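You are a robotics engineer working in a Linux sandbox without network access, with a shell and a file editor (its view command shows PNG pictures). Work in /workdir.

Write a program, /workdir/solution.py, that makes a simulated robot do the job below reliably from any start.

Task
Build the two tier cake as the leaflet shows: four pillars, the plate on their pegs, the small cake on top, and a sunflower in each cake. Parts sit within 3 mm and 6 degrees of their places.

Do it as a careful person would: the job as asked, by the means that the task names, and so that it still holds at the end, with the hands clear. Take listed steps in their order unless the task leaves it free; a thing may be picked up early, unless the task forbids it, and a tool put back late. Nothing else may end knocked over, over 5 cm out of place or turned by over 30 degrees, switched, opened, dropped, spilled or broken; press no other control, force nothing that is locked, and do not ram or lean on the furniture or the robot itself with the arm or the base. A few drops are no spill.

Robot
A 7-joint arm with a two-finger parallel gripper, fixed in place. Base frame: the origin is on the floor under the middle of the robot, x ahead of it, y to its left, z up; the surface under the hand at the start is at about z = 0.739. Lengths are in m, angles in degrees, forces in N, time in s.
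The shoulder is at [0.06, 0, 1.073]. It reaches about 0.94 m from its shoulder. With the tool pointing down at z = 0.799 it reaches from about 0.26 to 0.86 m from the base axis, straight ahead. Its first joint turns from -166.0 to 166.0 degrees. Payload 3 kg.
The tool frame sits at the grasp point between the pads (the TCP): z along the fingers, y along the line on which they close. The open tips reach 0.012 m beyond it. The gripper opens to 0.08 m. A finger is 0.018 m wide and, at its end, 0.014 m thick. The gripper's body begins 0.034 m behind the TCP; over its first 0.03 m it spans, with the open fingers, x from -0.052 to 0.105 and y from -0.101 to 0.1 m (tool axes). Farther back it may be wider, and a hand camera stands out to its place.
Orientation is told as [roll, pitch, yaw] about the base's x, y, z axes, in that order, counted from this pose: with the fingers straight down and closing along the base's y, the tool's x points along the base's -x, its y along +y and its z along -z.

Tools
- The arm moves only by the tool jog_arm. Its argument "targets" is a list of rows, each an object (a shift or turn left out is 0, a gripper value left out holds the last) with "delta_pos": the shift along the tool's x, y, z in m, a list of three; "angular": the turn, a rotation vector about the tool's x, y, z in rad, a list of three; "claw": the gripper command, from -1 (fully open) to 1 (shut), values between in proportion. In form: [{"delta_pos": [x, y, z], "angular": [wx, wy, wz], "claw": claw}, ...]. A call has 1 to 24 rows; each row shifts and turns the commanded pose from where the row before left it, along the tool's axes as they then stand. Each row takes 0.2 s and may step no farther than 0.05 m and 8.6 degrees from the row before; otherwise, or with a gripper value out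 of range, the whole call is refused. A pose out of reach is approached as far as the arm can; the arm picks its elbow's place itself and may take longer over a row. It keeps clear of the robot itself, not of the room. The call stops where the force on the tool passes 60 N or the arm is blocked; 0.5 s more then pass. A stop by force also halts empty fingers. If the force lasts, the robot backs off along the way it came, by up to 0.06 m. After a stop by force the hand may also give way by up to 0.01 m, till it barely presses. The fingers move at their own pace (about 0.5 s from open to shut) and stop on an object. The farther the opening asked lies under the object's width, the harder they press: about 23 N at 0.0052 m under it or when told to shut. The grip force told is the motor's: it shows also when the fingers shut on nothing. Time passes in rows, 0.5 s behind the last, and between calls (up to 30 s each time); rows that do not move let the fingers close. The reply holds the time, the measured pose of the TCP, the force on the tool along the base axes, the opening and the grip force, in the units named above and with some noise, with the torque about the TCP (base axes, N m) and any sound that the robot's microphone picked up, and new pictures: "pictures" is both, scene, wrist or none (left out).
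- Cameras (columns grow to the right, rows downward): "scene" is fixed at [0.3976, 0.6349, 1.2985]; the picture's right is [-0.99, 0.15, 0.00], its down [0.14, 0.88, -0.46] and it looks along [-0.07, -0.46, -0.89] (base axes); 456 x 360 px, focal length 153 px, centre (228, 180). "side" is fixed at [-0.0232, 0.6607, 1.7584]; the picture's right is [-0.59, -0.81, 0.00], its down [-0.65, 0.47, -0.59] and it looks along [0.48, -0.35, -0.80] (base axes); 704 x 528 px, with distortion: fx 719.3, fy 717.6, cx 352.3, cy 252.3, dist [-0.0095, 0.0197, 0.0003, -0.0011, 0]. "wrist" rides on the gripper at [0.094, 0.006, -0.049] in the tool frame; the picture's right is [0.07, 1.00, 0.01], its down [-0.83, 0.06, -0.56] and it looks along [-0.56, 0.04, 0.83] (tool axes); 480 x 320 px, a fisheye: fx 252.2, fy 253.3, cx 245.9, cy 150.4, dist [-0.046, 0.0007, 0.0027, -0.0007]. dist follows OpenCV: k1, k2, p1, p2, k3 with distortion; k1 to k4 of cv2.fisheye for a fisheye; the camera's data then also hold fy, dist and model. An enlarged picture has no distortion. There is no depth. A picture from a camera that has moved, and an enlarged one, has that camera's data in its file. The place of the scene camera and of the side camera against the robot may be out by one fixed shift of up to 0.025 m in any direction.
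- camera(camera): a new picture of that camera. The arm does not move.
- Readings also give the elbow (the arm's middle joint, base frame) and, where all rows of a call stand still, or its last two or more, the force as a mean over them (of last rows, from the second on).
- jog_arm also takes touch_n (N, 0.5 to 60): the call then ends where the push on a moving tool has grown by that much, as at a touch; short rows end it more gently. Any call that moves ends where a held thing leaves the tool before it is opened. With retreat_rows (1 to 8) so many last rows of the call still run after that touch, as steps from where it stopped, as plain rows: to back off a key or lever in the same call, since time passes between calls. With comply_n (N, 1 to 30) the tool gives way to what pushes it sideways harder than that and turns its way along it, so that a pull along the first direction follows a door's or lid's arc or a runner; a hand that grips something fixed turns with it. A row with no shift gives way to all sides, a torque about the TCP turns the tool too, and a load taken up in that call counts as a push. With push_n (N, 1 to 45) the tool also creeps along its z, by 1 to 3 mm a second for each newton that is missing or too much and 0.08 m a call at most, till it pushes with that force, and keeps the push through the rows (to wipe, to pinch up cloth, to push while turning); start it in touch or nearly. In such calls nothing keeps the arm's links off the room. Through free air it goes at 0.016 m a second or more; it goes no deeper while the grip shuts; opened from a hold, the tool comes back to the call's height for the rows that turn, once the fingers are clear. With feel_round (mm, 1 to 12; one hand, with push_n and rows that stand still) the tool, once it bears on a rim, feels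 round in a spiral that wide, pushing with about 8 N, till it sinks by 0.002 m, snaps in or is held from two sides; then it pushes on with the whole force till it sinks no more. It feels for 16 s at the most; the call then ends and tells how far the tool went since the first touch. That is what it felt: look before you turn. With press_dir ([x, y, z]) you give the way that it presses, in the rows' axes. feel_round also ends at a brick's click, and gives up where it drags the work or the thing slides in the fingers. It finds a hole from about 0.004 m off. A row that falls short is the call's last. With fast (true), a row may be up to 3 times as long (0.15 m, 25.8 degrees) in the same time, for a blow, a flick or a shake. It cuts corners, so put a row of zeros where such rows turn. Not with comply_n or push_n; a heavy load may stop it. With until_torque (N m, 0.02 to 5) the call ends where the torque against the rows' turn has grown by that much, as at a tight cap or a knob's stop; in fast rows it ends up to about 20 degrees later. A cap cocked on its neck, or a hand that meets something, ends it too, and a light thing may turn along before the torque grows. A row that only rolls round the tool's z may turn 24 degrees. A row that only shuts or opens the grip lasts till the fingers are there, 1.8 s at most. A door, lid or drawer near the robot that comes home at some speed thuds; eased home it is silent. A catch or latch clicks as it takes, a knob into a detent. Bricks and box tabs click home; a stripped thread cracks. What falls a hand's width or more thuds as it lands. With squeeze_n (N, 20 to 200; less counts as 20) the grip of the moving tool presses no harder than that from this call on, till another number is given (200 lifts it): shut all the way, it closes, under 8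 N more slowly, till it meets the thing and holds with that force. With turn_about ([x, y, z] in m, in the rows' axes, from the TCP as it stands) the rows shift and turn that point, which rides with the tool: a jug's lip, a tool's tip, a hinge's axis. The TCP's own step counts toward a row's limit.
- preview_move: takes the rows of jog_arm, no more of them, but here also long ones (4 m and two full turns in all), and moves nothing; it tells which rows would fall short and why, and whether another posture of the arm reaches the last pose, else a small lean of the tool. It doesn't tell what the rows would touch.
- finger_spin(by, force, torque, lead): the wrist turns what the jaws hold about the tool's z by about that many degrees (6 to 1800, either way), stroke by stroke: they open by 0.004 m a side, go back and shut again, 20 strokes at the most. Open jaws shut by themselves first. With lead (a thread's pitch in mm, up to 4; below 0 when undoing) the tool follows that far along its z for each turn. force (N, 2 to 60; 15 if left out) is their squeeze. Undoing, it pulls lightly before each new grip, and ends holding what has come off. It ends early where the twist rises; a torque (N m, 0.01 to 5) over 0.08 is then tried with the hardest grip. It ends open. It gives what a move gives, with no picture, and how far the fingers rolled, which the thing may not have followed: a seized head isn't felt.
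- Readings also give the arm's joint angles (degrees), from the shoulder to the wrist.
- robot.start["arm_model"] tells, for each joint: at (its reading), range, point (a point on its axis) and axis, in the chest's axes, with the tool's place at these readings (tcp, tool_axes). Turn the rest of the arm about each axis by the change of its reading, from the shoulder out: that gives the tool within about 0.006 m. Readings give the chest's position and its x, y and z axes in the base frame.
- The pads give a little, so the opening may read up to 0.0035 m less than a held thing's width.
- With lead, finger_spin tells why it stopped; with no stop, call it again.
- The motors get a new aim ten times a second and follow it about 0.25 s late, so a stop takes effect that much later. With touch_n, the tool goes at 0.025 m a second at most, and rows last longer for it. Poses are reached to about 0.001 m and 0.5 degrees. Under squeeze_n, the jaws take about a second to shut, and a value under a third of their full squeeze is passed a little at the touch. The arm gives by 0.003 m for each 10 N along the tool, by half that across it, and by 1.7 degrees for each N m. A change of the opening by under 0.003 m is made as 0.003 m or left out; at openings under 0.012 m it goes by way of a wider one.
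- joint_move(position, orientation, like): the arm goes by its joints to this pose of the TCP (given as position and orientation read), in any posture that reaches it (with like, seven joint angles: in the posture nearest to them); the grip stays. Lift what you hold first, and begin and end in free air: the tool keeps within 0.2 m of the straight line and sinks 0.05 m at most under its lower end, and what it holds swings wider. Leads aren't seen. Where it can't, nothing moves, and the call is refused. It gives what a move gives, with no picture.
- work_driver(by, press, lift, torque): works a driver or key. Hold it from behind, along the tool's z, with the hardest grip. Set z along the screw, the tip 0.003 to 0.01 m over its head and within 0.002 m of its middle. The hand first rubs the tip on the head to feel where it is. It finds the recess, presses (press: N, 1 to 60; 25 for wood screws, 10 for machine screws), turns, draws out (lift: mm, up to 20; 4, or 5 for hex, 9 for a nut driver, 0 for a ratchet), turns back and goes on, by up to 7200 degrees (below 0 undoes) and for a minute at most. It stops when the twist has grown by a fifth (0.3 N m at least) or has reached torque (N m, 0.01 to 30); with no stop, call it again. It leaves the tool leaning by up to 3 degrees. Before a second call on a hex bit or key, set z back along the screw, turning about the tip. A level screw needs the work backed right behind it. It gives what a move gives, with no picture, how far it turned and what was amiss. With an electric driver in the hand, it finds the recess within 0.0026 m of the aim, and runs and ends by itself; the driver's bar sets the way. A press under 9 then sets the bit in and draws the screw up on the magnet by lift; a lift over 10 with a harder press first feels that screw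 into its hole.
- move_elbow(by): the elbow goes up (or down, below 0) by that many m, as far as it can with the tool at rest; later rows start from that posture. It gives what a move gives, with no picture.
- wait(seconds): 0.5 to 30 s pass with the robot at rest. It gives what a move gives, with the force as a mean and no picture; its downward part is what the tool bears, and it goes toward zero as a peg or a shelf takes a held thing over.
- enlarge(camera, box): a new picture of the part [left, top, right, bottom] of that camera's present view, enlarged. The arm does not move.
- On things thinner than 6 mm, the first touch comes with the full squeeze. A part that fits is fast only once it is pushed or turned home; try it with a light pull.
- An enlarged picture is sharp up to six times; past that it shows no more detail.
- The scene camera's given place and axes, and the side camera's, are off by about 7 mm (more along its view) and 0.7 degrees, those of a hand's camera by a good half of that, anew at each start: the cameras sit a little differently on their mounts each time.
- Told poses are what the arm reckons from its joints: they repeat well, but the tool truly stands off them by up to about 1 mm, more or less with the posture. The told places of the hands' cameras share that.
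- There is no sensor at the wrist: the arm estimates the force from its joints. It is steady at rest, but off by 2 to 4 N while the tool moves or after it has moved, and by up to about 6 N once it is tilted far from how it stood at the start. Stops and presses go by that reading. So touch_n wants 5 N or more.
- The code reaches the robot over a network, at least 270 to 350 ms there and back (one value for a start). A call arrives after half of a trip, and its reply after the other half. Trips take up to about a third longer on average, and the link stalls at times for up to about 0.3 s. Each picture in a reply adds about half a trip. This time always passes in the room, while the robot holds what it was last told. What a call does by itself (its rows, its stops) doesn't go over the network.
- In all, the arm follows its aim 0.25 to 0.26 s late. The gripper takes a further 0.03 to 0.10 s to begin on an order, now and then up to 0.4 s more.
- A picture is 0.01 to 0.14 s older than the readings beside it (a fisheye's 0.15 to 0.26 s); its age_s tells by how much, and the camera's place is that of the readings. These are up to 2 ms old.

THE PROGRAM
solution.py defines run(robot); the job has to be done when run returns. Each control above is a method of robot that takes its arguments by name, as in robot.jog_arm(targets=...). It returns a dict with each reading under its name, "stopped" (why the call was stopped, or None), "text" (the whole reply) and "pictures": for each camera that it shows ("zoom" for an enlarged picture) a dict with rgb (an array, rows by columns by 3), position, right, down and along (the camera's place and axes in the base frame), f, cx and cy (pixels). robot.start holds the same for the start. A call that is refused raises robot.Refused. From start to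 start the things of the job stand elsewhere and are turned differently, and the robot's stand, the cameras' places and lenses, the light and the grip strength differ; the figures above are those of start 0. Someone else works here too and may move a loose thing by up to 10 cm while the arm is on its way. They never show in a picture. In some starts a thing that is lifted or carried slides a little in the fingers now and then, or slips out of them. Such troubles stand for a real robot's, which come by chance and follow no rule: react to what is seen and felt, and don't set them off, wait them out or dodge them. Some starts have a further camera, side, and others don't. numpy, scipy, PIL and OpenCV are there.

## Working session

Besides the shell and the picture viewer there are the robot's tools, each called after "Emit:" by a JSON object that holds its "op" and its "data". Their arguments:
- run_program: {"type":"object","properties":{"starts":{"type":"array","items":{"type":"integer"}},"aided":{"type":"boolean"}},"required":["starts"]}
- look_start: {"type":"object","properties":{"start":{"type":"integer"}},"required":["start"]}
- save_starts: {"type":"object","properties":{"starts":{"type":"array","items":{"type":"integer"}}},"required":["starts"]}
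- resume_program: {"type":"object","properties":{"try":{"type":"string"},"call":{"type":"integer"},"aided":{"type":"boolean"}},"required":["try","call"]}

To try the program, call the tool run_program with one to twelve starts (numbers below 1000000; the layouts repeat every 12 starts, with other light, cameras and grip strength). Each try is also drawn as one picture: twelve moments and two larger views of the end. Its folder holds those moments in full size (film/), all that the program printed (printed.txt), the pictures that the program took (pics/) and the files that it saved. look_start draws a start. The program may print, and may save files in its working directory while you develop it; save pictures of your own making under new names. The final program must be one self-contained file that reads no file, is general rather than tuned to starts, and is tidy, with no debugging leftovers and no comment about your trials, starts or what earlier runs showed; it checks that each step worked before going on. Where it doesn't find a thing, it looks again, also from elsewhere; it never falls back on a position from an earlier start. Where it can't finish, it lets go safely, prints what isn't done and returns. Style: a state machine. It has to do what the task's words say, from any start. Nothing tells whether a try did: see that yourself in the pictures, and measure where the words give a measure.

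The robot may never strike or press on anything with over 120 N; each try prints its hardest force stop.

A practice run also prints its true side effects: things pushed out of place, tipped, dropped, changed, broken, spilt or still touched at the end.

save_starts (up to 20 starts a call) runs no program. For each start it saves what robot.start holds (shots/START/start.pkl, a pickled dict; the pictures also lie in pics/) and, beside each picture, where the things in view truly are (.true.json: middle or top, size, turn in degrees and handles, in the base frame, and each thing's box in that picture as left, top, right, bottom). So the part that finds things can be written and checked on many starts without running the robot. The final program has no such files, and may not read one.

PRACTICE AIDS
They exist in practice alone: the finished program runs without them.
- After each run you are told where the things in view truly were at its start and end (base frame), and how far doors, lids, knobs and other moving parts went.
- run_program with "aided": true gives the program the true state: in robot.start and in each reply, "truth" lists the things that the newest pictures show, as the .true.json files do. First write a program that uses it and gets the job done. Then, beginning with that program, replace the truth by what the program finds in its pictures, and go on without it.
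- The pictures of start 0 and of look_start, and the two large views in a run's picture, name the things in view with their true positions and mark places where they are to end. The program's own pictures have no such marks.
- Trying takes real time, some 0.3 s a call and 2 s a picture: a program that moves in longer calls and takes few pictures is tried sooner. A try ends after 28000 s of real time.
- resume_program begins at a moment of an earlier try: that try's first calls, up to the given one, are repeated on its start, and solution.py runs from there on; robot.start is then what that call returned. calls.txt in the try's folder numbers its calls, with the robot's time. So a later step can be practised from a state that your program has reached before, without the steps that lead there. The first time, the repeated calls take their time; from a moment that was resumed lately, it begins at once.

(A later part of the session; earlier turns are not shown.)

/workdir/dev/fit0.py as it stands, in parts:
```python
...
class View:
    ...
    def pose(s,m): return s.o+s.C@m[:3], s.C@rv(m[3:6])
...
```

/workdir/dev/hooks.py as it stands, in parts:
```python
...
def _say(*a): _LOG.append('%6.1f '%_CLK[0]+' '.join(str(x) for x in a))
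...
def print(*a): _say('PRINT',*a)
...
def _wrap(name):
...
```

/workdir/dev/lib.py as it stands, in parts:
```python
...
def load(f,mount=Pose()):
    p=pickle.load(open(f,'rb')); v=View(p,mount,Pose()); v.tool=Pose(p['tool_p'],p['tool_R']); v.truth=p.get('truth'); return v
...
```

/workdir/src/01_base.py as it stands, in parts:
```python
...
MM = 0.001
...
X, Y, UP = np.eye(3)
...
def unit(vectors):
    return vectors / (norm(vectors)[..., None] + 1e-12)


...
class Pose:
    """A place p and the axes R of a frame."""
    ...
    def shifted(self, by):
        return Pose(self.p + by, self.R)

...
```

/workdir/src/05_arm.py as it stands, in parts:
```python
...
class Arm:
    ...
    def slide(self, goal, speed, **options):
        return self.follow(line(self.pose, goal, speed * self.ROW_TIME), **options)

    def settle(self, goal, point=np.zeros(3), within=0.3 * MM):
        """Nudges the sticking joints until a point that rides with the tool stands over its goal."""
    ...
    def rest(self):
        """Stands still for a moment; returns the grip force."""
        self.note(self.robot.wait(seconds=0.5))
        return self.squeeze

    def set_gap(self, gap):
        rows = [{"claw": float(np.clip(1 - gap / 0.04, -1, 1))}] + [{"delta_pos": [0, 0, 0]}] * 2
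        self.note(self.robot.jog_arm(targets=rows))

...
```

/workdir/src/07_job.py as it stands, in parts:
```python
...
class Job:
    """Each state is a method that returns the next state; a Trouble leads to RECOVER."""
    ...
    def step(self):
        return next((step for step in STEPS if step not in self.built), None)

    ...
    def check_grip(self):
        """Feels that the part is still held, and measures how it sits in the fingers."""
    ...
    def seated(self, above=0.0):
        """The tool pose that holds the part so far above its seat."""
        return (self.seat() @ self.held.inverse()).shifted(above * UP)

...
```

View /tmp/a.png

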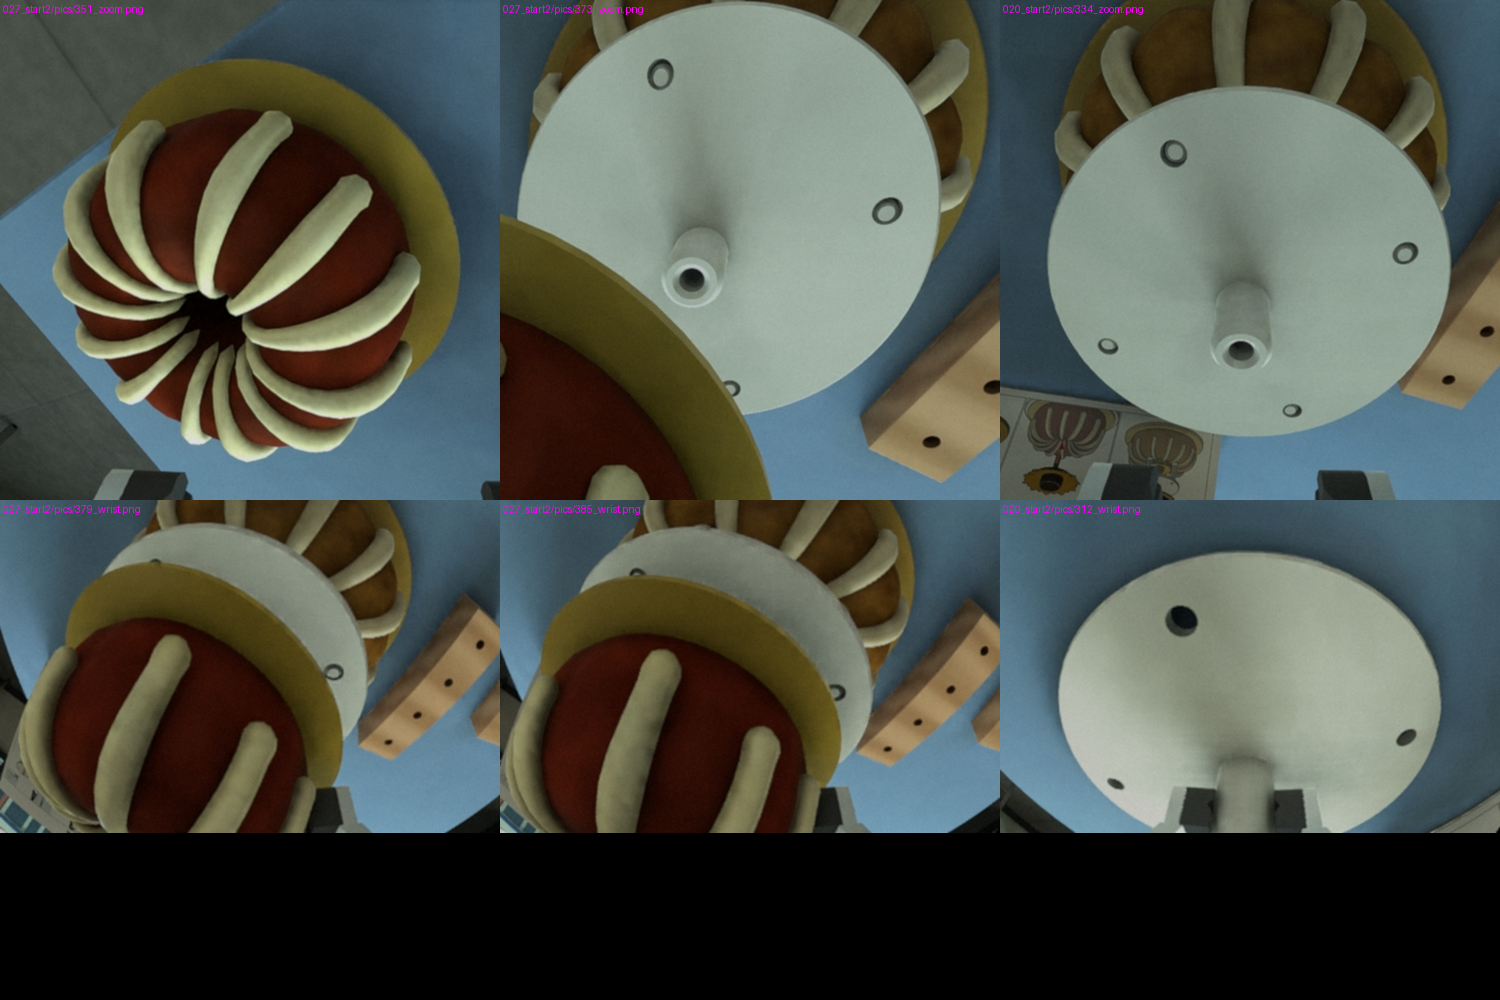

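```bash
cd /workdir && grep -n 'BUILT\|CAL\|check_cake\|verify q' runs/020_start2/log.txt | cut -c1-200; python - <<'E'
import pickle
T=pickle.load(open('/workdir/runs/027_start2/tape.pkl','rb'))
for i,(n,k,r) in enumerate(T):
    for t in r.get('truth') or []:
        if 'velvet' in t['name'] or 'separator' in t['name']: print(i,t)
E
```

```text
31:  67.7   CAL [326.9  396.55 833.49] 68.16565564149887 S 1.0219 table 0.7361 [-1.14  0.05 -0.58] [0.18 0.24 0.42]
67: 123.2   fit8 check_cake q 0.91 p [326.77 396.71 833.58] tilt [-0.01 -0.03] hd 68.2 11.6:0.91/49 10.1:0.73/81 5:0.96/108 moved [-0.14  0.16  0.09]
92: 149.6   fit11 verify q 0.99 p [326.94 397.16 801.21] tilt [ 0.01 -0.21] hd -38.6 17.1:0.97/164 40.25:0.98/264 38.85:0.98/264 moved [0.04 0.61 1.44]
94: 149.6   BUILT sunflower in the large cake [  0.57   0.19 -31.59] tilt 0.2 hd -106.7
120: 184.2   fit16 check_cake q 0.94 p [327.04 397.14 833.53] tilt [ 0.07 -0.15] hd 68.1 17.1:0.93/80 40.25:0.91/132 38.85:0.96/132 10.1:0.72/80 5:0.94/108 moved [0.13 0.6  0.05]
152: 226.3   fit19 verify q 0.69 p [351.51 456.53 799.68] tilt [-0.06 -0.13] hd -21.8 3:0.69/303 moved [ 0.67  0.22 -0.7 ]
154: 226.3   BUILT pillar 1 [ 63.45  -0.52 -33.08] tilt 0.1 hd -90.0
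180: 259.5   fit24 check_cake q 0.68 p [326.66 396.87 833.49] tilt [ 0.05 -0.06] hd 68.0 17.1:0.95/86 40.25:0.69/132 38.85:0.84/132 3:0.44/208 10.1:0.52/79 5:0.66/108 moved [-0.25  0.33  0.  ]
204: 289.8   fit27 verify q 0.68 p [267.06 419.8  800.77] tilt [-0.51  0.27] hd -6.8 3:0.68/307 moved [-0.09 -0.69  0.39]
206: 289.8   BUILT pillar 2 [ -0.66  62.83 -32.02] tilt 0.6 hd -75.0
234: 327.1   fit32 check_cake q 0.67 p [327.24 396.97 833.47] tilt [-0.   -0.12] hd 68.3 17.1:0.89/85 40.25:0.77/132 38.85:0.69/132 3:0.52/399 10.1:0.64/54 5:0.82/72 moved [ 0.34  0.42 -0.02]
261: 360.8   fit35 verify q 0.67 p [386.64 372.92 800.62] tilt [-0.03 -0.11] hd -21.8 3:0.67/305 moved [-0.02  0.31  0.24]
263: 360.8   BUILT pillar 4 [  0.28 -62.87 -32.17] tilt 0.1 hd -90.0
291: 397.7   fit40 check_cake q 0.66 p [327.22 396.55 833.49] tilt [-0.07 -0.04] hd 68.3 17.1:0.91/51 40.25:0.85/107 38.85:0.74/108 3:0.54/559 10.1:0.61/26 5:0.78/36 moved [ 0.32 -0.    0.  ]
321: 435.1   fit43 verify q 0.75 p [302.9  336.25 801.1 ] tilt [-0.24  0.2 ] hd -21.8 3:0.75/304 moved [-0.06 -0.53  0.72]
323: 435.1   BUILT pillar 3 [-63.51  -0.14 -31.69] tilt 0.3 hd -90.0
351: 472.6   fit49 check_cake q 0.61 p [327.97 396.03 833.48] tilt [ 0.03 -0.1 ] hd 68.2 17.1:0.92/84 40.25:0.85/89 38.85:0.71/96 3:0.46/498 moved [ 1.07 -0.52 -0.01]
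380: 497.9   fit52 verify q 0.97 p [326.86 396.72 894.71] tilt [-0.07 -0.02] hd 69.1 78.4:0.95/456 4.25:0.98/272 3.9:0.93/66 moved [-0.05  0.17  1.03]
382: 497.9   BUILT plate on the pillars [ 0.14  0.11 59.91] tilt 0.1 hd 1.0
414: 539.7   fit58 check_cake q 0.87 p [327.1  396.94 833.45] tilt [-0.02 -0.04] hd 68.2 78.4:0.84/132 4.25:0.93/68 3.9:0.58/28 moved [ 0.19  0.39 -0.04]
0 {'name': 'white separator plate', 'centre': [0.325, 0.396, 0.913], 'size': [0.16, 0.16, 0.038], 'yaw': -67.0, 'tilt': 0, 'foot_top_z': [0.894, 0.932]}
0 {'name': 'red velvet top tier', 'centre': [0.47, 0.007, 0.793], 'size': [0.148, 0.148, 0.058], 'yaw': -146.0, 'tilt': 0, 'foot_top_z': [0.764, 0.822]}
1 {'name': 'white separator plate', 'centre': [0.325, 0.396, 0.913], 'size': [0.16, 0.16, 0.038], 'yaw': -67.0, 'tilt': 0, 'foot_top_z': [0.894, 0.932]}
1 {'name': 'red velvet top tier', 'centre': [0.47, 0.007, 0.793], 'size': [0.148, 0.148, 0.058], 'yaw': -146.0, 'tilt': 0, 'foot_top_z': [0.764, 0.822]}
2 {'name': 'white separator plate', 'centre': [0.325, 0.396, 0.913], 'size': [0.16, 0.16, 0.038], 'yaw': -67.0, 'tilt': 0, 'foot_top_z': [0.894, 0.932]}
2 {'name': 'red velvet top tier', 'centre': [0.47, 0.007, 0.793], 'size': [0.148, 0.148, 0.058], 'yaw': -146.0, 'tilt': 0, 'foot_top_z': [0.764, 0.822]}
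3 {'name': 'white separator plate', 'centre': [0.325, 0.396, 0.913], 'size': [0.16, 0.16, 0.038], 'yaw': -67.0, 'tilt': 0, 'foot_top_z': [0.894, 0.932]}
3 {'name': 'red velvet top tier', 'centre': [0.47, 0.007, 0.793], 'size': [0.148, 0.148, 0.058], 'yaw': -146.0, 'tilt': 0, 'foot_top_z': [0.764, 0.822]}
4 {'name': 'white separator plate', 'centre': [0.325, 0.396, 0.913], 'size': [0.16, 0.16, 0.038], 'yaw': -67.0, 'tilt': 0, 'foot_top_z': [0.894, 0.932]}
4 {'name': 'red velvet top tier', 'centre': [0.47, 0.007, 0.793], 'size': [0.148, 0.148, 0.058], 'yaw': -146.0, 'tilt': 0, 'foot_top_z': [0.764, 0.822]}
5 {'name': 'white separator plate', 'centre': [0.325, 0.396, 0.913], 'size': [0.16, 0.16, 0.038], 'yaw': -67.0, 'tilt': 0, 'foot_top_z': [0.894, 0.932]}
5 {'name': 'red velvet top tier', 'centre': [0.47, 0.007, 0.793], 'size': [0.148, 0.148, 0.058], 'yaw': -146.0, 'tilt': 0, 'foot_top_z': [0.764, 0.822]}
6 {'name': 'white separator plate', 'centre': [0.325, 0.396, 0.913], 'size': [0.16, 0.16, 0.038], 'yaw': -67.0, 'tilt': 0, 'foot_top_z': [0.894, 0.932]}
6 {'name': 'red velvet top tier', 'centre': [0.47, 0.007, 0.793], 'size': [0.148, 0.148, 0.058], 'yaw': -146.0, 'tilt': 0, 'foot_top_z': [0.764, 0.822]}
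7 {'name': 'white separator plate', 'centre': [0.325, 0.396, 0.913], 'size': [0.16, 0.16, 0.038], 'yaw': -67.0, 'tilt': 0, 'foot_top_z': [0.894, 0.932]}
7 {'name': 'red velvet top tier', 'centre': [0.47, 0.007, 0.793], 'size': [0.148, 0.148, 0.058], 'yaw': -146.0, 'tilt': 0, 'foot_top_z': [0.764, 0.822]}
8 {'name': 'white separator plate', 'centre': [0.325, 0.396, 0.913], 'size': [0.16, 0.16, 0.038], 'yaw': -67.0, 'tilt': 0, 'foot_top_z': [0.894, 0.932]}
8 {'name': 'red velvet top tier', 'centre': [0.47, 0.007, 0.793], 'size': [0.148, 0.148, 0.058], 'yaw': -146.0, 'tilt': 0, 'foot_top_z': [0.764, 0.822]}
9 {'name': 'white separator plate', 'centre': [0.325, 0.396, 0.913], 'size': [0.16, 0.16, 0.038], 'yaw': -67.0, 'tilt': 0, 'foot_top_z': [0.894, 0.932]}
9 {'name': 'red velvet top tier', 'centre': [0.47, 0.007, 0.793], 'size': [0.148, 0.148, 0.058], 'yaw': -146.0, 'tilt': 0, 'foot_top_z': [0.764, 0.822]}
10 {'name': 'white separator plate', 'centre': [0.325, 0.396, 0.913], 'size': [0.16, 0.16, 0.038], 'yaw': -67.0, 'tilt': 0, 'foot_top_z': [0.894, 0.932]}
10 {'name': 'red velvet top tier', 'centre': [0.473, 0.007, 0.793], 'size': [0.148, 0.148, 0.058], 'yaw': -143.0, 'tilt': 1, 'foot_top_z': [0.763, 0.824]}
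11 {'name': 'white separator plate', 'centre': [0.325, 0.396, 0.913], 'size': [0.16, 0.16, 0.038], 'yaw': -67.0, 'tilt': 0, 'foot_top_z': [0.894, 0.932]}
11 {'name': 'red velvet top tier', 'centre': [0.473, 0.007, 0.793], 'size': [0.148, 0.148, 0.058], 'yaw': -143.0, 'tilt': 1, 'foot_top_z': [0.763, 0.824]}
12 {'name': 'white separator plate', 'centre': [0.325, 0.396, 0.913], 'size': [0.16, 0.16, 0.038], 'yaw': -67.0, 'tilt': 0, 'foot_top_z': [0.894, 0.932]}
12 {'name': 'red velvet top tier', 'centre': [0.472, 0.007, 0.793], 'size': [0.148, 0.148, 0.058], 'yaw': -143.0, 'tilt': 1, 'foot_top_z': [0.763, 0.824]}
13 {'name': 'white separator plate', 'centre': [0.325, 0.396, 0.913], 'size': [0.16, 0.16, 0.038], 'yaw': -67.0, 'tilt': 0, 'foot_top_z': [0.894, 0.932]}
13 {'name': 'red velvet top tier', 'centre': [0.473, 0.008, 0.793], 'size': [0.148, 0.148, 0.058], 'yaw': -142.0, 'tilt': 1, 'foot_top_z': [0.763, 0.824]}
14 {'name': 'white separator plate', 'centre': [0.325, 0.396, 0.913], 'size': [0.16, 0.16, 0.038], 'yaw': -67.0, 'tilt': 0, 'foot_top_z': [0.894, 0.932]}
14 {'name': 'red velvet top tier', 'centre': [0.473, 0.008, 0.793], 'size': [0.148, 0.148, 0.058], 'yaw': -142.0, 'tilt': 1, 'foot_top_z': [0.763, 0.824]}
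15 {'name': 'white separator plate', 'centre': [0.325, 0.396, 0.913], 'size': [0.16, 0.16, 0.038], 'yaw': -67.0, 'tilt': 0, 'foot_top_z': [0.894, 0.932]}
15 {'name': 'red velvet top tier', 'centre': [0.473, 0.008, 0.794], 'size': [0.148, 0.148, 0.058], 'yaw': -142.0, 'tilt': 1, 'foot_top_z': [0.763, 0.824]}
16 {'name': 'white separator plate', 'centre': [0.325, 0.396, 0.913], 'size': [0.16, 0.16, 0.038], 'yaw': -67.0, 'tilt': 0, 'foot_top_z': [0.894, 0.932]}
16 {'name': 'red velvet top tier', 'centre': [0.473, 0.008, 0.793], 'size': [0.148, 0.148, 0.058], 'yaw': -142.0, 'tilt': 1, 'foot_top_z': [0.763, 0.823]}
17 {'name': 'white separator plate', 'centre': [0.325, 0.396, 0.913], 'size': [0.16, 0.16, 0.038], 'yaw': -67.0, 'tilt': 0, 'foot_top_z': [0.894, 0.932]}
17 {'name': 'red velvet top tier', 'centre': [0.473, 0.008, 0.794], 'size': [0.148, 0.148, 0.058], 'yaw': -142.0, 'tilt': 1, 'foot_top_z': [0.763, 0.824]}
18 {'name': 'white separator plate', 'centre': [0.325, 0.396, 0.913], 'size': [0.16, 0.16, 0.038], 'yaw': -67.0, 'tilt': 0, 'foot_top_z': [0.894, 0.932]}
18 {'name': 'red velvet top tier', 'centre': [0.473, 0.008, 0.794], 'size': [0.148, 0.148, 0.058], 'yaw': -142.0, 'tilt': 2, 'foot_top_z': [0.762, 0.825]}
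19 {'name': 'white separator plate', 'centre': [0.325, 0.396, 0.913], 'size': [0.16, 0.16, 0.038], 'yaw': -67.0, 'tilt': 0, 'foot_top_z': [0.894, 0.932]}
19 {'name': 'red velvet top tier', 'centre': [0.473, 0.008, 0.794], 'size': [0.148, 0.148, 0.058], 'yaw': -141.0, 'tilt': 2, 'foot_top_z': [0.762, 0.825]}
20 {'name': 'white separator plate', 'centre': [0.325, 0.396, 0.913], 'size': [0.16, 0.16, 0.038], 'yaw': -67.0, 'tilt': 0, 'foot_top_z': [0.894, 0.932]}
20 {'name': 'red velvet top tier', 'centre': [0.472, 0.008, 0.843], 'size': [0.148, 0.148, 0.058], 'yaw': -143.0, 'tilt': 2, 'foot_top_z': [0.811, 0.876]}
21 {'name': 'white separator plate', 'centre': [0.325, 0.396, 0.913], 'size': [0.16, 0.16, 0.038], 'yaw': -67.0, 'tilt': 0, 'foot_top_z': [0.894, 0.932]}
21 {'name': 'red velvet top tier', 'centre': [0.472, 0.008, 0.843], 'size': [0.148, 0.148, 0.058], 'yaw': -143.0, 'tilt': 2, 'foot_top_z': [0.811, 0.876]}
22 {'name': 'white separator plate', 'centre': [0.325, 0.396, 0.913], 'size': [0.16, 0.16, 0.038], 'yaw': -67.0, 'tilt': 0, 'foot_top_z': [0.894, 0.932]}
22 {'name': 'red velvet top tier', 'centre': [0.472, 0.008, 0.843], 'size': [0.148, 0.148, 0.058], 'yaw': -143.0, 'tilt': 2, 'foot_top_z': [0.811, 0.876]}
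23 {'name': 'white separator plate', 'centre': [0.325, 0.396, 0.913], 'size': [0.16, 0.16, 0.038], 'yaw': -67.0, 'tilt': 0, 'foot_top_z': [0.894, 0.932]}
23 {'name': 'red velvet top tier', 'centre': [0.472, 0.008, 0.843], 'size': [0.148, 0.148, 0.058], 'yaw': -143.0, 'tilt': 2, 'foot_top_z': [0.811, 0.876]}
24 {'name': 'white separator plate', 'centre': [0.325, 0.396, 0.913], 'size': [0.16, 0.16, 0.038], 'yaw': -67.0, 'tilt': 0, 'foot_top_z': [0.894, 0.932]}
24 {'name': 'red velvet top tier', 'centre': [0.378, 0.392, 1.046], 'size': [0.148, 0.148, 0.058], 'yaw': -103.0, 'tilt': 2, 'foot_top_z': [1.014, 1.077]}
25 {'name': 'white separator plate', 'centre': [0.325, 0.396, 0.913], 'size': [0.16, 0.16, 0.038], 'yaw': -67.0, 'tilt': 0, 'foot_top_z': [0.894, 0.932]}
25 {'name': 'red velvet top tier', 'centre': [0.374, 0.396, 1.048], 'size': [0.148, 0.148, 0.058], 'yaw': -103.0, 'tilt': 2, 'foot_top_z': [1.017, 1.08]}
26 {'name': 'white separator plate', 'centre': [0.325, 0.396, 0.913], 'size': [0.16, 0.16, 0.038], 'yaw': -67.0, 'tilt': 0, 'foot_top_z': [0.894, 0.932]}
26 {'name': 'red velvet top tier', 'centre': [0.374, 0.396, 1.048], 'size': [0.148, 0.148, 0.058], 'yaw': -103.0, 'tilt': 2, 'foot_top_z': [1.016, 1.079]}
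27 {'name': 'white separator plate', 'centre': [0.325, 0.396, 0.913], 'size': [0.16, 0.16, 0.038], 'yaw': -67.0, 'tilt': 0, 'foot_top_z': [0.894, 0.932]}
27 {'name': 'red velvet top tier', 'centre': [0.374, 0.396, 1.048], 'size': [0.148, 0.148, 0.058], 'yaw': -103.0, 'tilt': 2, 'foot_top_z': [1.016, 1.08]}
28 {'name': 'white separator plate', 'centre': [0.325, 0.396, 0.913], 'size': [0.16, 0.16, 0.038], 'yaw': -67.0, 'tilt': 0, 'foot_top_z': [0.894, 0.932]}
28 {'name': 'red velvet top tier', 'centre': [0.374, 0.396, 1.048], 'size': [0.148, 0.148, 0.058], 'yaw': -103.0, 'tilt': 2, 'foot_top_z': [1.016, 1.08]}
29 {'name': 'white separator plate', 'centre': [0.325, 0.396, 0.913], 'size': [0.16, 0.16, 0.038], 'yaw': -67.0, 'tilt': 0, 'foot_top_z': [0.894, 0.932]}
29 {'name': 'red velvet top tier', 'centre': [0.322, 0.395, 1.0], 'size': [0.148, 0.148, 0.058], 'yaw': -104.0, 'tilt': 2, 'foot_top_z': [0.968, 1.032]}
30 {'name': 'white separator plate', 'centre': [0.325, 0.396, 0.913], 'size': [0.16, 0.16, 0.038], 'yaw': -67.0, 'tilt': 0, 'foot_top_z': [0.894, 0.932]}
30 {'name': 'red velvet top tier', 'centre': [0.323, 0.394, 1.0], 'size': [0.148, 0.148, 0.058], 'yaw': -104.0, 'tilt': 2, 'foot_top_z': [0.968, 1.032]}
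31 {'name': 'white separator plate', 'centre': [0.325, 0.396, 0.913], 'size': [0.16, 0.16, 0.038], 'yaw': -67.0, 'tilt': 0, 'foot_top_z': [0.894, 0.932]}
31 {'name': 'red velvet top tier', 'centre': [0.323, 0.394, 1.0], 'size': [0.148, 0.148, 0.058], 'yaw': -104.0, 'tilt': 2, 'foot_top_z': [0.968, 1.032]}
32 {'name': 'white separator plate', 'centre': [0.325, 0.396, 0.913], 'size': [0.16, 0.16, 0.038], 'yaw': -67.0, 'tilt': 0, 'foot_top_z': [0.894, 0.932]}
32 {'name': 'red velvet top tier', 'centre': [0.324, 0.396, 0.967], 'size': [0.148, 0.148, 0.058], 'yaw': -103.0, 'tilt': 1, 'foot_top_z': [0.937, 0.997]}
33 {'name': 'white separator plate', 'centre': [0.325, 0.396, 0.913], 'size': [0.16, 0.16, 0.038], 'yaw': -67.0, 'tilt': 0, 'foot_top_z': [0.894, 0.932]}
33 {'name': 'red velvet top tier', 'centre': [0.324, 0.396, 0.967], 'size': [0.148, 0.148, 0.058], 'yaw': -104.0, 'tilt': 1, 'foot_top_z': [0.937, 0.997]}
34 {'name': 'white separator plate', 'centre': [0.325, 0.396, 0.913], 'size': [0.16, 0.16, 0.038], 'yaw': -67.0, 'tilt': 0, 'foot_top_z': [0.894, 0.932]}
34 {'name': 'red velvet top tier', 'centre': [0.324, 0.396, 0.967], 'size': [0.148, 0.148, 0.058], 'yaw': -104.0, 'tilt': 1, 'foot_top_z': [0.937, 0.997]}
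35 {'name': 'white separator plate', 'centre': [0.325, 0.396, 0.913], 'size': [0.16, 0.16, 0.038], 'yaw': -67.0, 'tilt': 0, 'foot_top_z': [0.894, 0.932]}
35 {'name': 'red velvet top tier', 'centre': [0.324, 0.396, 0.962], 'size': [0.148, 0.148, 0.058], 'yaw': -104.0, 'tilt': 0, 'foot_top_z': [0.932, 0.991]}
36 {'name': 'white separator plate', 'centre': [0.326, 0.395, 0.913], 'size': [0.16, 0.16, 0.038], 'yaw': -67.0, 'tilt': 0, 'foot_top_z': [0.894, 0.932]}
36 {'name': 'red velvet top tier', 'centre': [0.324, 0.398, 0.96], 'size': [0.148, 0.148, 0.058], 'yaw': -102.0, 'tilt': 6, 'foot_top_z': [0.92, 1.0]}
37 {'name': 'white separator plate', 'centre': [0.325, 0.397, 0.913], 'size': [0.16, 0.16, 0.038], 'yaw': -67.0, 'tilt': 0, 'foot_top_z': [0.894, 0.932]}
37 {'name': 'red velvet top tier', 'centre': [0.323, 0.398, 0.959], 'size': [0.148, 0.148, 0.058], 'yaw': -102.0, 'tilt': 8, 'foot_top_z': [0.917, 1.002]}
38 {'name': 'white separator plate', 'centre': [0.325, 0.397, 0.913], 'size': [0.16, 0.16, 0.038], 'yaw': -67.0, 'tilt': 0, 'foot_top_z': [0.894, 0.932]}
38 {'name': 'red velvet top tier', 'centre': [0.324, 0.398, 0.959], 'size': [0.148, 0.148, 0.058], 'yaw': -102.0, 'tilt': 8, 'foot_top_z': [0.917, 1.001]}
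39 {'name': 'white separator plate', 'centre': [0.325, 0.397, 0.913], 'size': [0.16, 0.16, 0.038], 'yaw': -67.0, 'tilt': 0, 'foot_top_z': [0.894, 0.932]}
39 {'name': 'red velvet top tier', 'centre': [0.324, 0.398, 0.959], 'size': [0.148, 0.148, 0.058], 'yaw': -102.0, 'tilt': 8, 'foot_top_z': [0.917, 1.001]}
```

```bash
cd /workdir && tail -14 runs/027_start2/calls.txt | cut -c1-100; head -3 runs/027_start2/calls.txt | cut -c1-100
cat > dev/d8.py <<'E'
def _insert(j):
    """INSERT: trial"""
    a=j.arm; r=j.robot
    def tr():
        T=r.camera(camera='wrist')['truth']; return [(t['centre'],t['tilt']) for t in T if 'velvet' in t['name'] or 'separ' in t['name']]
    j.cake=Pose([.3268,.3966,j.cake.p[2]],j.cake.R)
    for off in (4.6,2.3,7,0):
        a.slide(j.seated(j.step.depth*j.scale+8*MM),.04); j.check_grip()
        m=j.seated(j.step.depth*j.scale+2*MM); way=unit((m.p-j.cake.p)*(1,1,0))*off*MM
        m=m.shifted(way); a.slide(m,.01); a.settle(m,j.held.p); _say('Q',off,'mouth',tr())
        s=a.slide(m.shifted(-8*MM*UP),.005,touch_n=7); t=tr(); _say('Q',off,'in',t,s)
        if t[-1][1]<=2 and not s: break
    s=a.slide(j.seated(4*MM).shifted(way),.005,touch_n=7); _say('Q down',tr(),s,(a.pose.p-j.seated().p)*1e3)
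    j.check_grip()
    return j.release
Job.insert=_insert; _wrap('insert')
E
./mr 027_start2 31 dev/d8.py
```

```text
325 552.7 s joint_move
326 554.1 s wait
327 554.5 s enlarge
328 556.9 s jog_arm
329 558.2 s wait
330 558.6 s camera
331 560.8 s jog_arm
332 562.2 s wait
333 562.6 s camera
334 564.4 s jog_arm
335 566.6 s jog_arm
336 568.9 s jog_arm
337 570.2 s wait
338 570.5 s camera
1 0.2 s camera
2 4.4 s jog_arm
3 5.8 s wait
```

Emit:
{"op": "resume_program", "data": {"try": "027_start2", "call": 330, "aided": true}}

```text
start 2: the program ran to its end; ended at 722 s after 112 calls; force stops 0; side effects: none; picture: runs/028_start2/film.png
truly, at the start (base frame, m): large lemon ring cake middle [0.326, 0.396, 0.785], turned -67.0 degrees; white cake pillar middle [0.163, 0.547, 0.792], turned 34.0 degrees; white cake pillar middle [0.21, 0.573, 0.792], turned -147.0 degrees; white cake pillar middle [0.256, 0.6, 0.792], turned -168.0 degrees; white cake pillar middle [0.303, 0.626, 0.792], turned 162.0 degrees; sunflower pick middle [-0.034, 0.696, 0.762], turned 100.0 degrees; white separator plate middle [0.664, 0.132, 0.755], turned -113.0 degrees; red velvet top tier middle [0.47, 0.007, 0.793], turned -146.0 degrees; sunflower pick middle [0.07, 0.779, 0.762], turned 13.0 degrees; flower block middle [0.095, 0.652, 0.755], turned -52.0 degrees; pillar block middle [0.233, 0.587, 0.755], turned -60.0 degrees
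truly, at the end (base frame, m): large lemon ring cake middle [0.326, 0.396, 0.785], turned -67.0 degrees; white cake pillar middle [0.386, 0.373, 0.85], turned 163.0 degrees; white cake pillar middle [0.302, 0.337, 0.85], turned 141.0 degrees; sunflower pick middle [0.326, 0.397, 0.825], turned 60.0 degrees; white separator plate middle [0.326, 0.397, 0.913], turned -67.0 degrees; red velvet top tier middle [0.326, 0.396, 0.929], turned -98.0 degrees; sunflower pick middle [0.326, 0.398, 0.95], turned -22.0 degrees; pillar block middle [0.233, 0.587, 0.755], turned -61.0 degrees
```

```bash
cd /workdir && grep -v ' wait \|  true ' runs/028_start2/log.txt | cut -c1-200
```

```text
 560.1 STATE insert small cake on the plate call 2
 562.4  #3 jog_ 4  [0.2958, 0.4206, 0.971] [-13.7, -6.2, 52.1] F [-1.2, -1.5, -1.5] gap 0.0439 4.9   j55,8
 563.7   held [  4.06 -31.04  38.58] axis [ -6.65 -12.87] tcp in part [ 9.8  36.85 30.17] err 0.19 fit7 sq 0.152 q 0.96 6/7
 566.1  #6 jog_ 4  [0.2926, 0.4234, 0.964] [-13.2, -6.7, 52.5] F [-0.4, -2.0, -1.8] gap 0.0439 4.8   j55,8
 566.1 Q 4.6 mouth [([0.325, 0.396, 0.913], 0), ([0.321, 0.399, 0.962], 1)]
 569.2  #8 jog_ 8 {'touch_n': 7} [0.2922, 0.4235, 0.9575] [-13.3, -6.6, 53.0] F [-0.9, -1.3, -0.1] gap 0.0437 4.1 stopped in row 8: the held thing left the tool; the commande  j55,9
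 570.4  #9 jog_ 2 {'touch_n': 7} [0.2923, 0.4234, 0.9573] [-13.3, -6.7, 53.0] F [-0.6, -1.8, -0.5] gap 0.0437 3.5   j55,9
 570.4 Q 4.6 in [([0.326, 0.396, 0.913], 0), ([0.321, 0.401, 0.96], 7)] None
 572.1  #11 jog_ 2  [0.296, 0.4202, 0.9699] [-12.6, -6.7, 52.4] F [-2.0, -1.5, -2.6] gap 0.0437 4.4   j55,8
 573.4   held [  3.09 -33.12  32.43] axis [-7.8  -5.94] tcp in part [ 8.92 34.42 28.32] err 0.16 fit13 sq 0.148 q 0.96 5/7
 575.8  #14 jog_ 4  [0.297, 0.4202, 0.9632] [-6.3, -7.9, 51.3] F [-1.0, -1.0, -2.0] gap 0.0437 4.0   j54,7
 577.5  #15 jog_ 4  [0.2956, 0.4201, 0.9628] [-6.4, -7.9, 51.2] F [-1.6, -0.4, -2.4] gap 0.0437 4.0   j54,7
 579.1  #16 jog_ 4  [0.2956, 0.4201, 0.963] [-6.4, -7.9, 51.2] F [-2.0, -0.2, -2.1] gap 0.0437 4.0   j54,7
 580.7  #17 jog_ 4  [0.2964, 0.4209, 0.9619] [-6.4, -7.9, 51.2] F [-2.5, -0.9, -2.2] gap 0.0437 3.7   j54,7
 582.3  #18 jog_ 4  [0.2957, 0.4201, 0.9634] [-6.4, -7.9, 51.2] F [-1.4, -1.3, -1.9] gap 0.0437 3.9   j54,7
 582.3 Q 2.3 mouth [([0.326, 0.395, 0.913], 0), ([0.324, 0.398, 0.962], 0)]
 584.9  #20 jog_ 9 {'touch_n': 7} [0.2954, 0.4203, 0.9607] [-6.4, -7.9, 51.2] F [-2.1, -1.5, 0.7] gap 0.0437 3.9 stopped in row 6: the force on the tool changed by as much a  j54,7
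 584.9 Q 2.3 in [([0.326, 0.396, 0.913], 0), ([0.323, 0.398, 0.961], 1)] stopped in row 6: the force on the tool changed by as much as was asked; the commanded pose now lies on the row's line, as far 
 586.8  #22 jog_ 2  [0.2986, 0.419, 0.9691] [-5.7, -7.9, 50.6] F [-2.3, -1.1, -2.1] gap 0.0437 3.2   j54,7
 588.1   held [  2.36 -33.17  30.86] axis [-7.2  -4.35] tcp in part [ 8.63 33.6  27.69] err 0.16 fit20 sq 0.149 q 0.97 5/7
 590.8  #25 jog_ 5  [0.2927, 0.4225, 0.9621] [-4.5, -6.9, 50.9] F [-0.1, -2.0, -1.9] gap 0.0437 3.9   j55,7
 592.5  #26 jog_ 4  [0.2934, 0.4221, 0.9624] [-4.5, -6.9, 50.9] F [0.0, -2.5, -1.3] gap 0.0437 3.9   j55,7
 594.1  #27 jog_ 4  [0.2927, 0.4227, 0.9627] [-4.5, -6.9, 50.9] F [0.3, -1.3, -1.5] gap 0.0437 3.7   j55,7
 595.9  #28 jog_ 4  [0.2938, 0.4223, 0.9622] [-4.1, -6.9, 50.8] F [0.2, -0.7, -0.8] gap 0.0437 3.8   j55,7
 596.8  #29 jog_ 4  [0.2936, 0.4221, 0.9626] [-4.1, -6.8, 50.9] F [-0.2, -0.9, -1.8] gap 0.0437 3.5 stopped in row 1: the held thing left the tool; the commande  j55,7
 598.2  #30 jog_ 3  [0.2936, 0.4221, 0.9622] [-4.0, -6.9, 50.9] F [-0.2, -0.9, -1.8] gap 0.0437 3.0   j55,7
 598.2 Q 7 mouth [([0.326, 0.396, 0.913], 0), ([0.321, 0.4, 0.961], 1)]
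 600.5  #32 jog_ 8 {'touch_n': 7} [0.2934, 0.422, 0.9606] [-4.4, -6.8, 50.8] F [-1.0, -1.0, -0.9] gap 0.0439 5.3 stopped in row 5: the force on the tool changed by as much a  j54,7
 600.5 Q 7 in [([0.326, 0.396, 0.913], 0), ([0.321, 0.4, 0.961], 2)] stopped in row 5: the force on the tool changed by as much as was asked; the commanded pose now lies on the row's line, as far alon
 602.3  #34 jog_ 2  [0.298, 0.4188, 0.968] [-4.3, -7.3, 50.3] F [-0.7, -1.7, -1.6] gap 0.0437 3.2   j54,6
 603.6   held [  1.37 -32.92  28.95] axis [-5.55 -3.52] tcp in part [ 8.48 32.85 26.29] err 0.19 fit28 sq 0.159 q 0.97 6/7
 606.2  #37 jog_ 4  [0.2997, 0.4176, 0.961] [-3.6, -6.0, 50.2] F [-0.5, -0.8, -0.7] gap 0.0437 3.5   j54,6
 607.8  #38 jog_ 4  [0.2995, 0.4178, 0.9613] [-3.6, -6.0, 50.3] F [-0.8, -1.0, -0.9] gap 0.0437 3.0   j54,6
 609.4  #39 jog_ 4  [0.2988, 0.4172, 0.9607] [-3.7, -6.0, 50.3] F [-0.2, -2.0, -0.1] gap 0.0437 3.4   j54,6
 611.1  #40 jog_ 4  [0.2993, 0.418, 0.9608] [-3.7, -6.0, 50.3] F [-1.0, -1.3, -0.5] gap 0.0437 2.5   j54,6
 611.1 Q 0 mouth [([0.325, 0.396, 0.913], 0), ([0.327, 0.396, 0.961], 1)]
 613.5  #42 jog_ 8 {'touch_n': 7} [0.2994, 0.418, 0.9597] [-3.6, -5.5, 50.2] F [-1.2, -2.5, -0.2] gap 0.0437 3.5 stopped in row 5: the force on the tool changed by as much a  j54,6
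 613.5 Q 0 in [([0.326, 0.396, 0.913], 0), ([0.327, 0.395, 0.961], 3)] stopped in row 5: the force on the tool changed by as much as was asked; the commanded pose now lies on the row's line, as far al
 615.5  #44 jog_ 24 {'touch_n': 7} [0.2993, 0.418, 0.9592] [-3.6, -5.5, 50.2] F [-1.1, -2.1, -0.3] gap 0.0437 3.9 stopped in row 3: the force on the tool changed by as much a  j54,6
 615.5 Q down [([0.326, 0.396, 0.913], 0), ([0.327, 0.395, 0.961], 3)] stopped in row 3: the force on the tool changed by as much as was asked; the commanded pose now lies on the row's line, as far al
 617.3   held [ -0.24 -32.92  26.74] axis [-2.46 -2.87] tcp in part [ 8.38 32.44 24.49] err 0.18 fit35 sq 0.158 q 0.97 6/7
 617.3 STATE release small cake on the plate call 47
 619.7  #48 jog_ 3  [0.2995, 0.418, 0.9592] [-3.5, -5.5, 50.7] F [-0.9, -1.1, -1.0] gap 0.0606 0.0   j54,6
 622.3  #49 jog_ 9  [0.2942, 0.4179, 1.0297] [-3.5, -5.5, 50.7] F [0.0, -1.1, -1.1] gap 0.0606 0.1   j54,7
 622.3 STATE verify small cake on the plate call 49
 626.4  #52 jog_ 6  [0.2935, 0.4174, 1.1295] [-3.5, -5.5, 50.7] F [-3.1, -0.7, -2.1] gap 0.0606 0.1   j54,7
 627.8   fit36 verify q 0.84 p [327.9  395.85 900.43] tilt [-0.32 -0.11] hd 66.9 72.7:0.94/254 57.3:0.68/168 moved [ 1.1  -0.75  0.63]
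 627.8 PRINT done: small cake on the plate
 627.8   BUILT small cake on the plate [-0.25 -1.28 65.51] tilt 0.3 hd 0.0
 627.8 STATE find sunflower in the small cake call 54
 631.6  #55 jog_ 12  [0.1727, 0.6887, 0.9662] [-0.1, -0.1, 80.5] F [-2.2, -2.4, -2.4] gap 0.0606 0.0   j68,15
 635.8  #58 jog_ 8  [-0.0284, 0.6899, 0.9669] [0.1, 0.0, 97.3] F [-0.8, -1.2, -1.0] gap 0.0606 0.0   j79,22
 637.2  #59 join 0  [-0.0284, 0.6895, 0.9671] [0.2, 0.0, 97.3] F [-1.5, -1.3, -1.6] gap 0.0606 0.1   j90,8
 638.6   fit37 inspect q 0.99 p [ 70.58 779.83 736.07] tilt [0.2  0.09] hd 0.0 17.1:0.97/170 40.7:0.98/250 moved [-2.42  3.83 -1.72]
 638.6   fit38 inspect q 0.99 p [ 70.58 779.83 735.68] tilt [-0.13  0.06] hd 13.3 17.1:0.97/168 40.25:0.98/264 38.85:0.98/264 moved [-0.01  0.   -0.38]
 638.6 STATE pick sunflower in the small cake call 61
 642.4  #63 jog_ 3  [-0.0284, 0.6895, 0.9669] [0.1, 0.0, 97.3] F [-1.6, -1.2, -1.6] gap 0.0486 0.1   j90,8
 644.7  #64 jog_ 7  [0.0708, 0.78, 0.8608] [0.2, 0.3, 88.3] F [-1.9, -1.5, -0.3] gap 0.0486 0.0   j86,5
 646.0   fit39 pick q 0.98 p [ 70.93 779.26 735.8 ] tilt [-0.11  0.12] hd 13.3 17.1:0.93/85 40.25:0.96/132 38.85:0.96/132 moved [ 0.35 -0.57  0.11]
 650.2  #67 jog_ 14 {'touch_n': 9} [0.071, 0.7799, 0.7911] [-0.1, 0.0, 88.3] F [-2.9, -1.5, 0.2] gap 0.0486 0.9   j86,4
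 652.4  #68 jog_ 3  [0.0709, 0.7799, 0.7912] [-0.1, 0.0, 88.3] F [-2.8, -1.2, -0.7] gap 0.0304 2.9   j86,4
 656.6  #71 jog_ 3  [0.0709, 0.7799, 0.7913] [-0.1, -0.1, 88.3] F [-2.8, -1.3, -0.7] gap 0.0335 0.8   j86,4
 658.4  #72 jog_ 3  [0.0709, 0.7799, 0.7913] [-0.2, -0.1, 88.3] F [-2.9, -1.1, -1.0] gap 0.0299 3.6   j86,4
 663.2  #75 jog_ 3  [0.0709, 0.7799, 0.7913] [-0.2, -0.1, 88.3] F [-2.8, -1.3, -0.7] gap 0.0325 0.1   j86,4
 665.0  #76 jog_ 3  [0.0709, 0.7799, 0.7913] [-0.2, -0.1, 88.3] F [-2.7, -1.3, -0.7] gap 0.0289 4.6   j86,4
 670.3  #79 jog_ 9  [0.0708, 0.7803, 0.8413] [-0.2, 0.0, 88.3] F [-1.2, -2.5, -1.4] gap 0.0289 5.0   j86,5
 670.3 STATE carry sunflower in the small cake call 79
 671.6   held [-0.58  0.13 55.25] axis [ 0.69 -0.37] tcp in part [-0.2   0.14 54.07] err 0.13 fit41 sq 0.133 q 0.92 1/7
 678.5  #83 jog_ 24  [0.3134, 0.4566, 1.0209] [-0.2, 0.9, 57.4] F [-0.9, -0.9, -1.6] gap 0.0289 4.9   j65,-4
 680.6  #84 jog_ 6  [0.3269, 0.3959, 1.052] [-0.2, 0.5, 52.1] F [-1.7, -1.5, -1.1] gap 0.0289 4.6   j62,-6
 682.0   fit47 check_cake q 0.82 p [326.59 396.7  833.48] tilt [-0.01 -0.03] hd 66.9 72.7:0.91/123 57.3:0.60/65 moved [-0.21  0.1  -0.  ]
 683.9   held [-0.36 -0.02 55.16] axis [ 0.73 -0.37] tcp in part [-0.27  0.42 53.97] err 0.17 fit49 sq 0.135 q 0.93 1/7
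 683.9 STATE insert sunflower in the small cake call 88
 686.2  #89 jog_ 4  [0.3273, 0.3974, 1.0201] [-0.6, 0.9, 51.8] F [-1.4, -0.7, -0.8] gap 0.0289 4.2   j62,-5
 687.5   held [ 0.48 -0.04 54.7 ] axis [ 0.55 -0.26] tcp in part [-0.02  1.02 53.52] err 0.16 fit57 sq 0.144 q 0.93 2/7
 690.0  #92 jog_ 5  [0.3282, 0.4019, 1.0141] [-0.1, 0.5, 52.3] F [-1.5, -1.1, -0.7] gap 0.0289 5.3   j62,-5
 691.6  #93 jog_ 4  [0.3294, 0.4009, 1.0139] [-0.1, 0.5, 52.2] F [-1.7, -0.1, -1.1] gap 0.0289 5.2   j62,-6
 693.3  #94 jog_ 4  [0.3287, 0.4022, 1.0138] [-0.1, 0.5, 52.3] F [-2.5, 0.0, -0.8] gap 0.0289 4.6   j62,-5
 695.0  #95 jog_ 4  [0.3287, 0.4022, 1.0138] [-0.1, 0.5, 52.2] F [-3.7, 0.1, -1.1] gap 0.0289 4.8   j62,-5
 696.6  #96 jog_ 4  [0.3296, 0.4017, 1.0136] [-0.1, 0.5, 52.2] F [-2.5, 0.1, -0.8] gap 0.0289 4.7   j62,-5
 698.3  #97 jog_ 4  [0.329, 0.4014, 1.0137] [-0.1, 0.5, 52.2] F [-1.9, -0.3, -0.4] gap 0.0289 4.6   j62,-5
 698.3 Q 4.6 mouth [([0.325, 0.397, 0.913], 0), ([0.327, 0.395, 0.929], 0)]
 701.2  #99 jog_ 8 {'touch_n': 7} [0.3287, 0.4012, 1.0059] [-0.1, 0.5, 52.2] F [-0.9, -1.9, -1.0] gap 0.0289 4.8   j62,-5
 701.2 Q 4.6 in [([0.325, 0.397, 0.913], 0), ([0.327, 0.395, 0.929], 0)] None
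 707.4  #101 jog_ 24 {'touch_n': 7} [0.3286, 0.4012, 0.9819] [-0.5, 0.6, 51.9] F [-0.7, -1.2, -2.0] gap 0.0289 4.8   j61,-5
 708.9  #102 jog_ 3 {'touch_n': 7} [0.3283, 0.4006, 0.9804] [-0.5, 0.5, 51.9] F [-1.9, -2.5, 2.6] gap 0.0291 7.2   j61,-5
 708.9 Q down [([0.327, 0.398, 0.913], 0), ([0.327, 0.396, 0.929], 0)] None [1.11 3.03 5.36]
 710.8   held [-0.26 -0.03 54.37] axis [ 1.38 -0.2 ] tcp in part [ 0.05  1.05 53.2 ] err 0.19 fit63 sq 0.134 q 0.92 1/7
 710.8 STATE release sunflower in the small cake call 105
 713.1  #106 jog_ 3  [0.3284, 0.4008, 0.979] [-0.4, 0.6, 51.9] F [-1.6, -1.4, -1.1] gap 0.0468 0.1   j61,-5
 715.8  #107 jog_ 9  [0.3284, 0.4017, 1.0492] [-0.4, 0.5, 51.9] F [-1.5, -1.2, -0.6] gap 0.0468 0.1   j65,-8
 715.8 STATE verify sunflower in the small cake call 107
 719.7  #110 jog_ 6  [0.3284, 0.4016, 1.1493] [-0.4, 0.6, 51.9] F [-1.2, -0.3, -1.6] gap 0.0468 0.1   j64,-7
 721.1   fit69 verify q 0.98 p [326.49 397.41 925.62] tilt [-0.7   0.28] hd -22.3 17.1:0.91/165 40.25:0.98/264 38.85:0.98/264 moved [-0.31  0.81  5.28]
 721.1 PRINT verify: the sunflower does not sit in its place
 721.1 PRINT not done: sunflower in the small cake
```

```bash
cd /workdir && cat > dev/d8.py <<'E'
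def _insert(j):
    """INSERT: trial"""
    a=j.arm; r=j.robot
    def tr():
        T=r.camera(camera='wrist')['truth']; return [(t['centre'],t['tilt']) for t in T if 'velvet' in t['name'] or 'separ' in t['name']]
    j.cake=Pose([.3268,.3966,j.cake.p[2]],j.cake.R)
    a.slide(j.seated(j.step.depth*j.scale+6*MM),.04); j.check_grip()
    a.set_gap(a.gap-a.squeeze/4400+3.2*MM); a.rest(); j.check_grip(); _say('Q loose',tr())
    off=2.8
    m=j.seated(j.step.depth*j.scale+2*MM); way=unit((m.p-j.cake.p)*(1,1,0))*off*MM
    m=m.shifted(way); a.slide(m,.01); a.settle(m,j.held.p); _say('Q',off,'mouth',tr())
    for d in (4,6,8,12,18,24,28):
        s=a.slide(m.shifted(-d*MM*UP),.005,touch_n=7); t=tr(); _say('Q',d,'in',t,bool(s))
        if t[-1][1]>4: break
    a.set_gap(a.gap-a.squeeze/4400+3.2*MM); a.rest(); _say('Q looser',tr())
    a.set_gap(j.opening); a.rest(); _say('Q open',tr())
Job.insert=_insert; _wrap('insert')
E
./mr 027_start2 31 dev/d8.py; python -c "
from PIL import Image
im=Image.open('/workdir/runs/028_start2/film.png'); print(im.size); w,h=im.size; im.crop((0,int(h*.55),w,h)).save('/tmp/a.png')"
```

```text
(1280, 1000)
```

View /tmp/a.png

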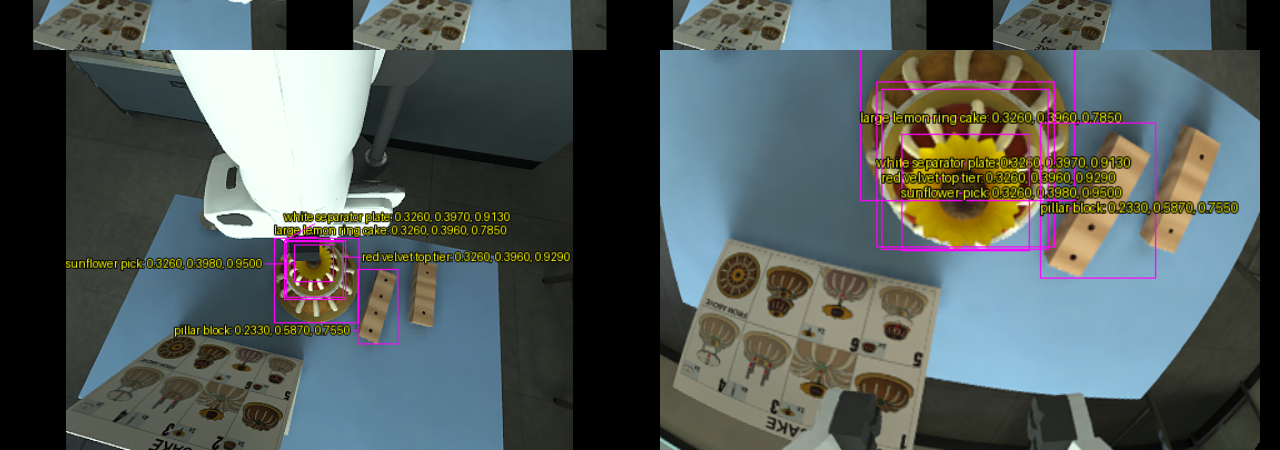

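Emit:
{"op": "resume_program", "data": {"try": "027_start2", "call": 330, "aided": true}}

```text
start 2: the program ran to its end; ended at 569 s after 9 calls; force stops 0; side effects: the hand isn't clear of tc upper; picture: runs/029_start2/film.png
truly, at the start (base frame, m): large lemon ring cake middle [0.326, 0.396, 0.785], turned -67.0 degrees; white cake pillar middle [0.163, 0.547, 0.792], turned 34.0 degrees; white cake pillar middle [0.21, 0.573, 0.792], turned -147.0 degrees; white cake pillar middle [0.256, 0.6, 0.792], turned -168.0 degrees; white cake pillar middle [0.303, 0.626, 0.792], turned 162.0 degrees; sunflower pick middle [-0.034, 0.696, 0.762], turned 100.0 degrees; white separator plate middle [0.664, 0.132, 0.755], turned -113.0 degrees; red velvet top tier middle [0.47, 0.007, 0.793], turned -146.0 degrees; sunflower pick middle [0.07, 0.779, 0.762], turned 13.0 degrees; flower block middle [0.095, 0.652, 0.755], turned -52.0 degrees; pillar block middle [0.233, 0.587, 0.755], turned -60.0 degrees
truly, at the end (base frame, m): large lemon ring cake middle [0.326, 0.396, 0.785], turned -67.0 degrees; white cake pillar middle [0.386, 0.372, 0.85], turned 162.0 degrees; white cake pillar middle [0.302, 0.337, 0.85], turned 140.0 degrees; sunflower pick middle [0.326, 0.397, 0.825], turned 60.0 degrees; white separator plate middle [0.326, 0.396, 0.913], turned -67.0 degrees; red velvet top tier middle [0.327, 0.396, 0.929], turned -101.0 degrees; sunflower pick middle [0.07, 0.779, 0.762], turned 13.0 degrees; pillar block middle [0.233, 0.587, 0.755], turned -61.0 degrees; flower block middle [0.095, 0.652, 0.755], turned -52.0 degrees; leaflet middle [0.716, 0.464, 0.867], turned -51.0 degrees
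```

```bash
cd /workdir && grep -v ' wait \|  true ' runs/029_start2/log.txt | cut -c1-170
```

```text
 560.1 STATE insert small cake on the plate call 2
 562.5  #3 jog_ 5  [0.296, 0.4206, 0.9691] [-13.7, -6.0, 52.2] F [-0.4, -0.6, -2.0] gap 0.0439 4.6   j55,8
 563.9   held [  4.12 -31.02  38.5 ] axis [ -6.75 -12.89] tcp in part [ 9.8  36.83 30.09] err 0.20 fit7 sq 0.152 q 0.97 6/7
 566.0  #6 jog_ 3  [0.296, 0.4207, 0.969] [-13.7, -6.0, 52.2] F [-0.5, -0.3, -1.0] gap 0.0468 0.0   j55,8
 568.7 PRINT insert: the small cake is not in the hand
 568.7 PRINT not done: small cake on the plate, sunflower in the small cake
```

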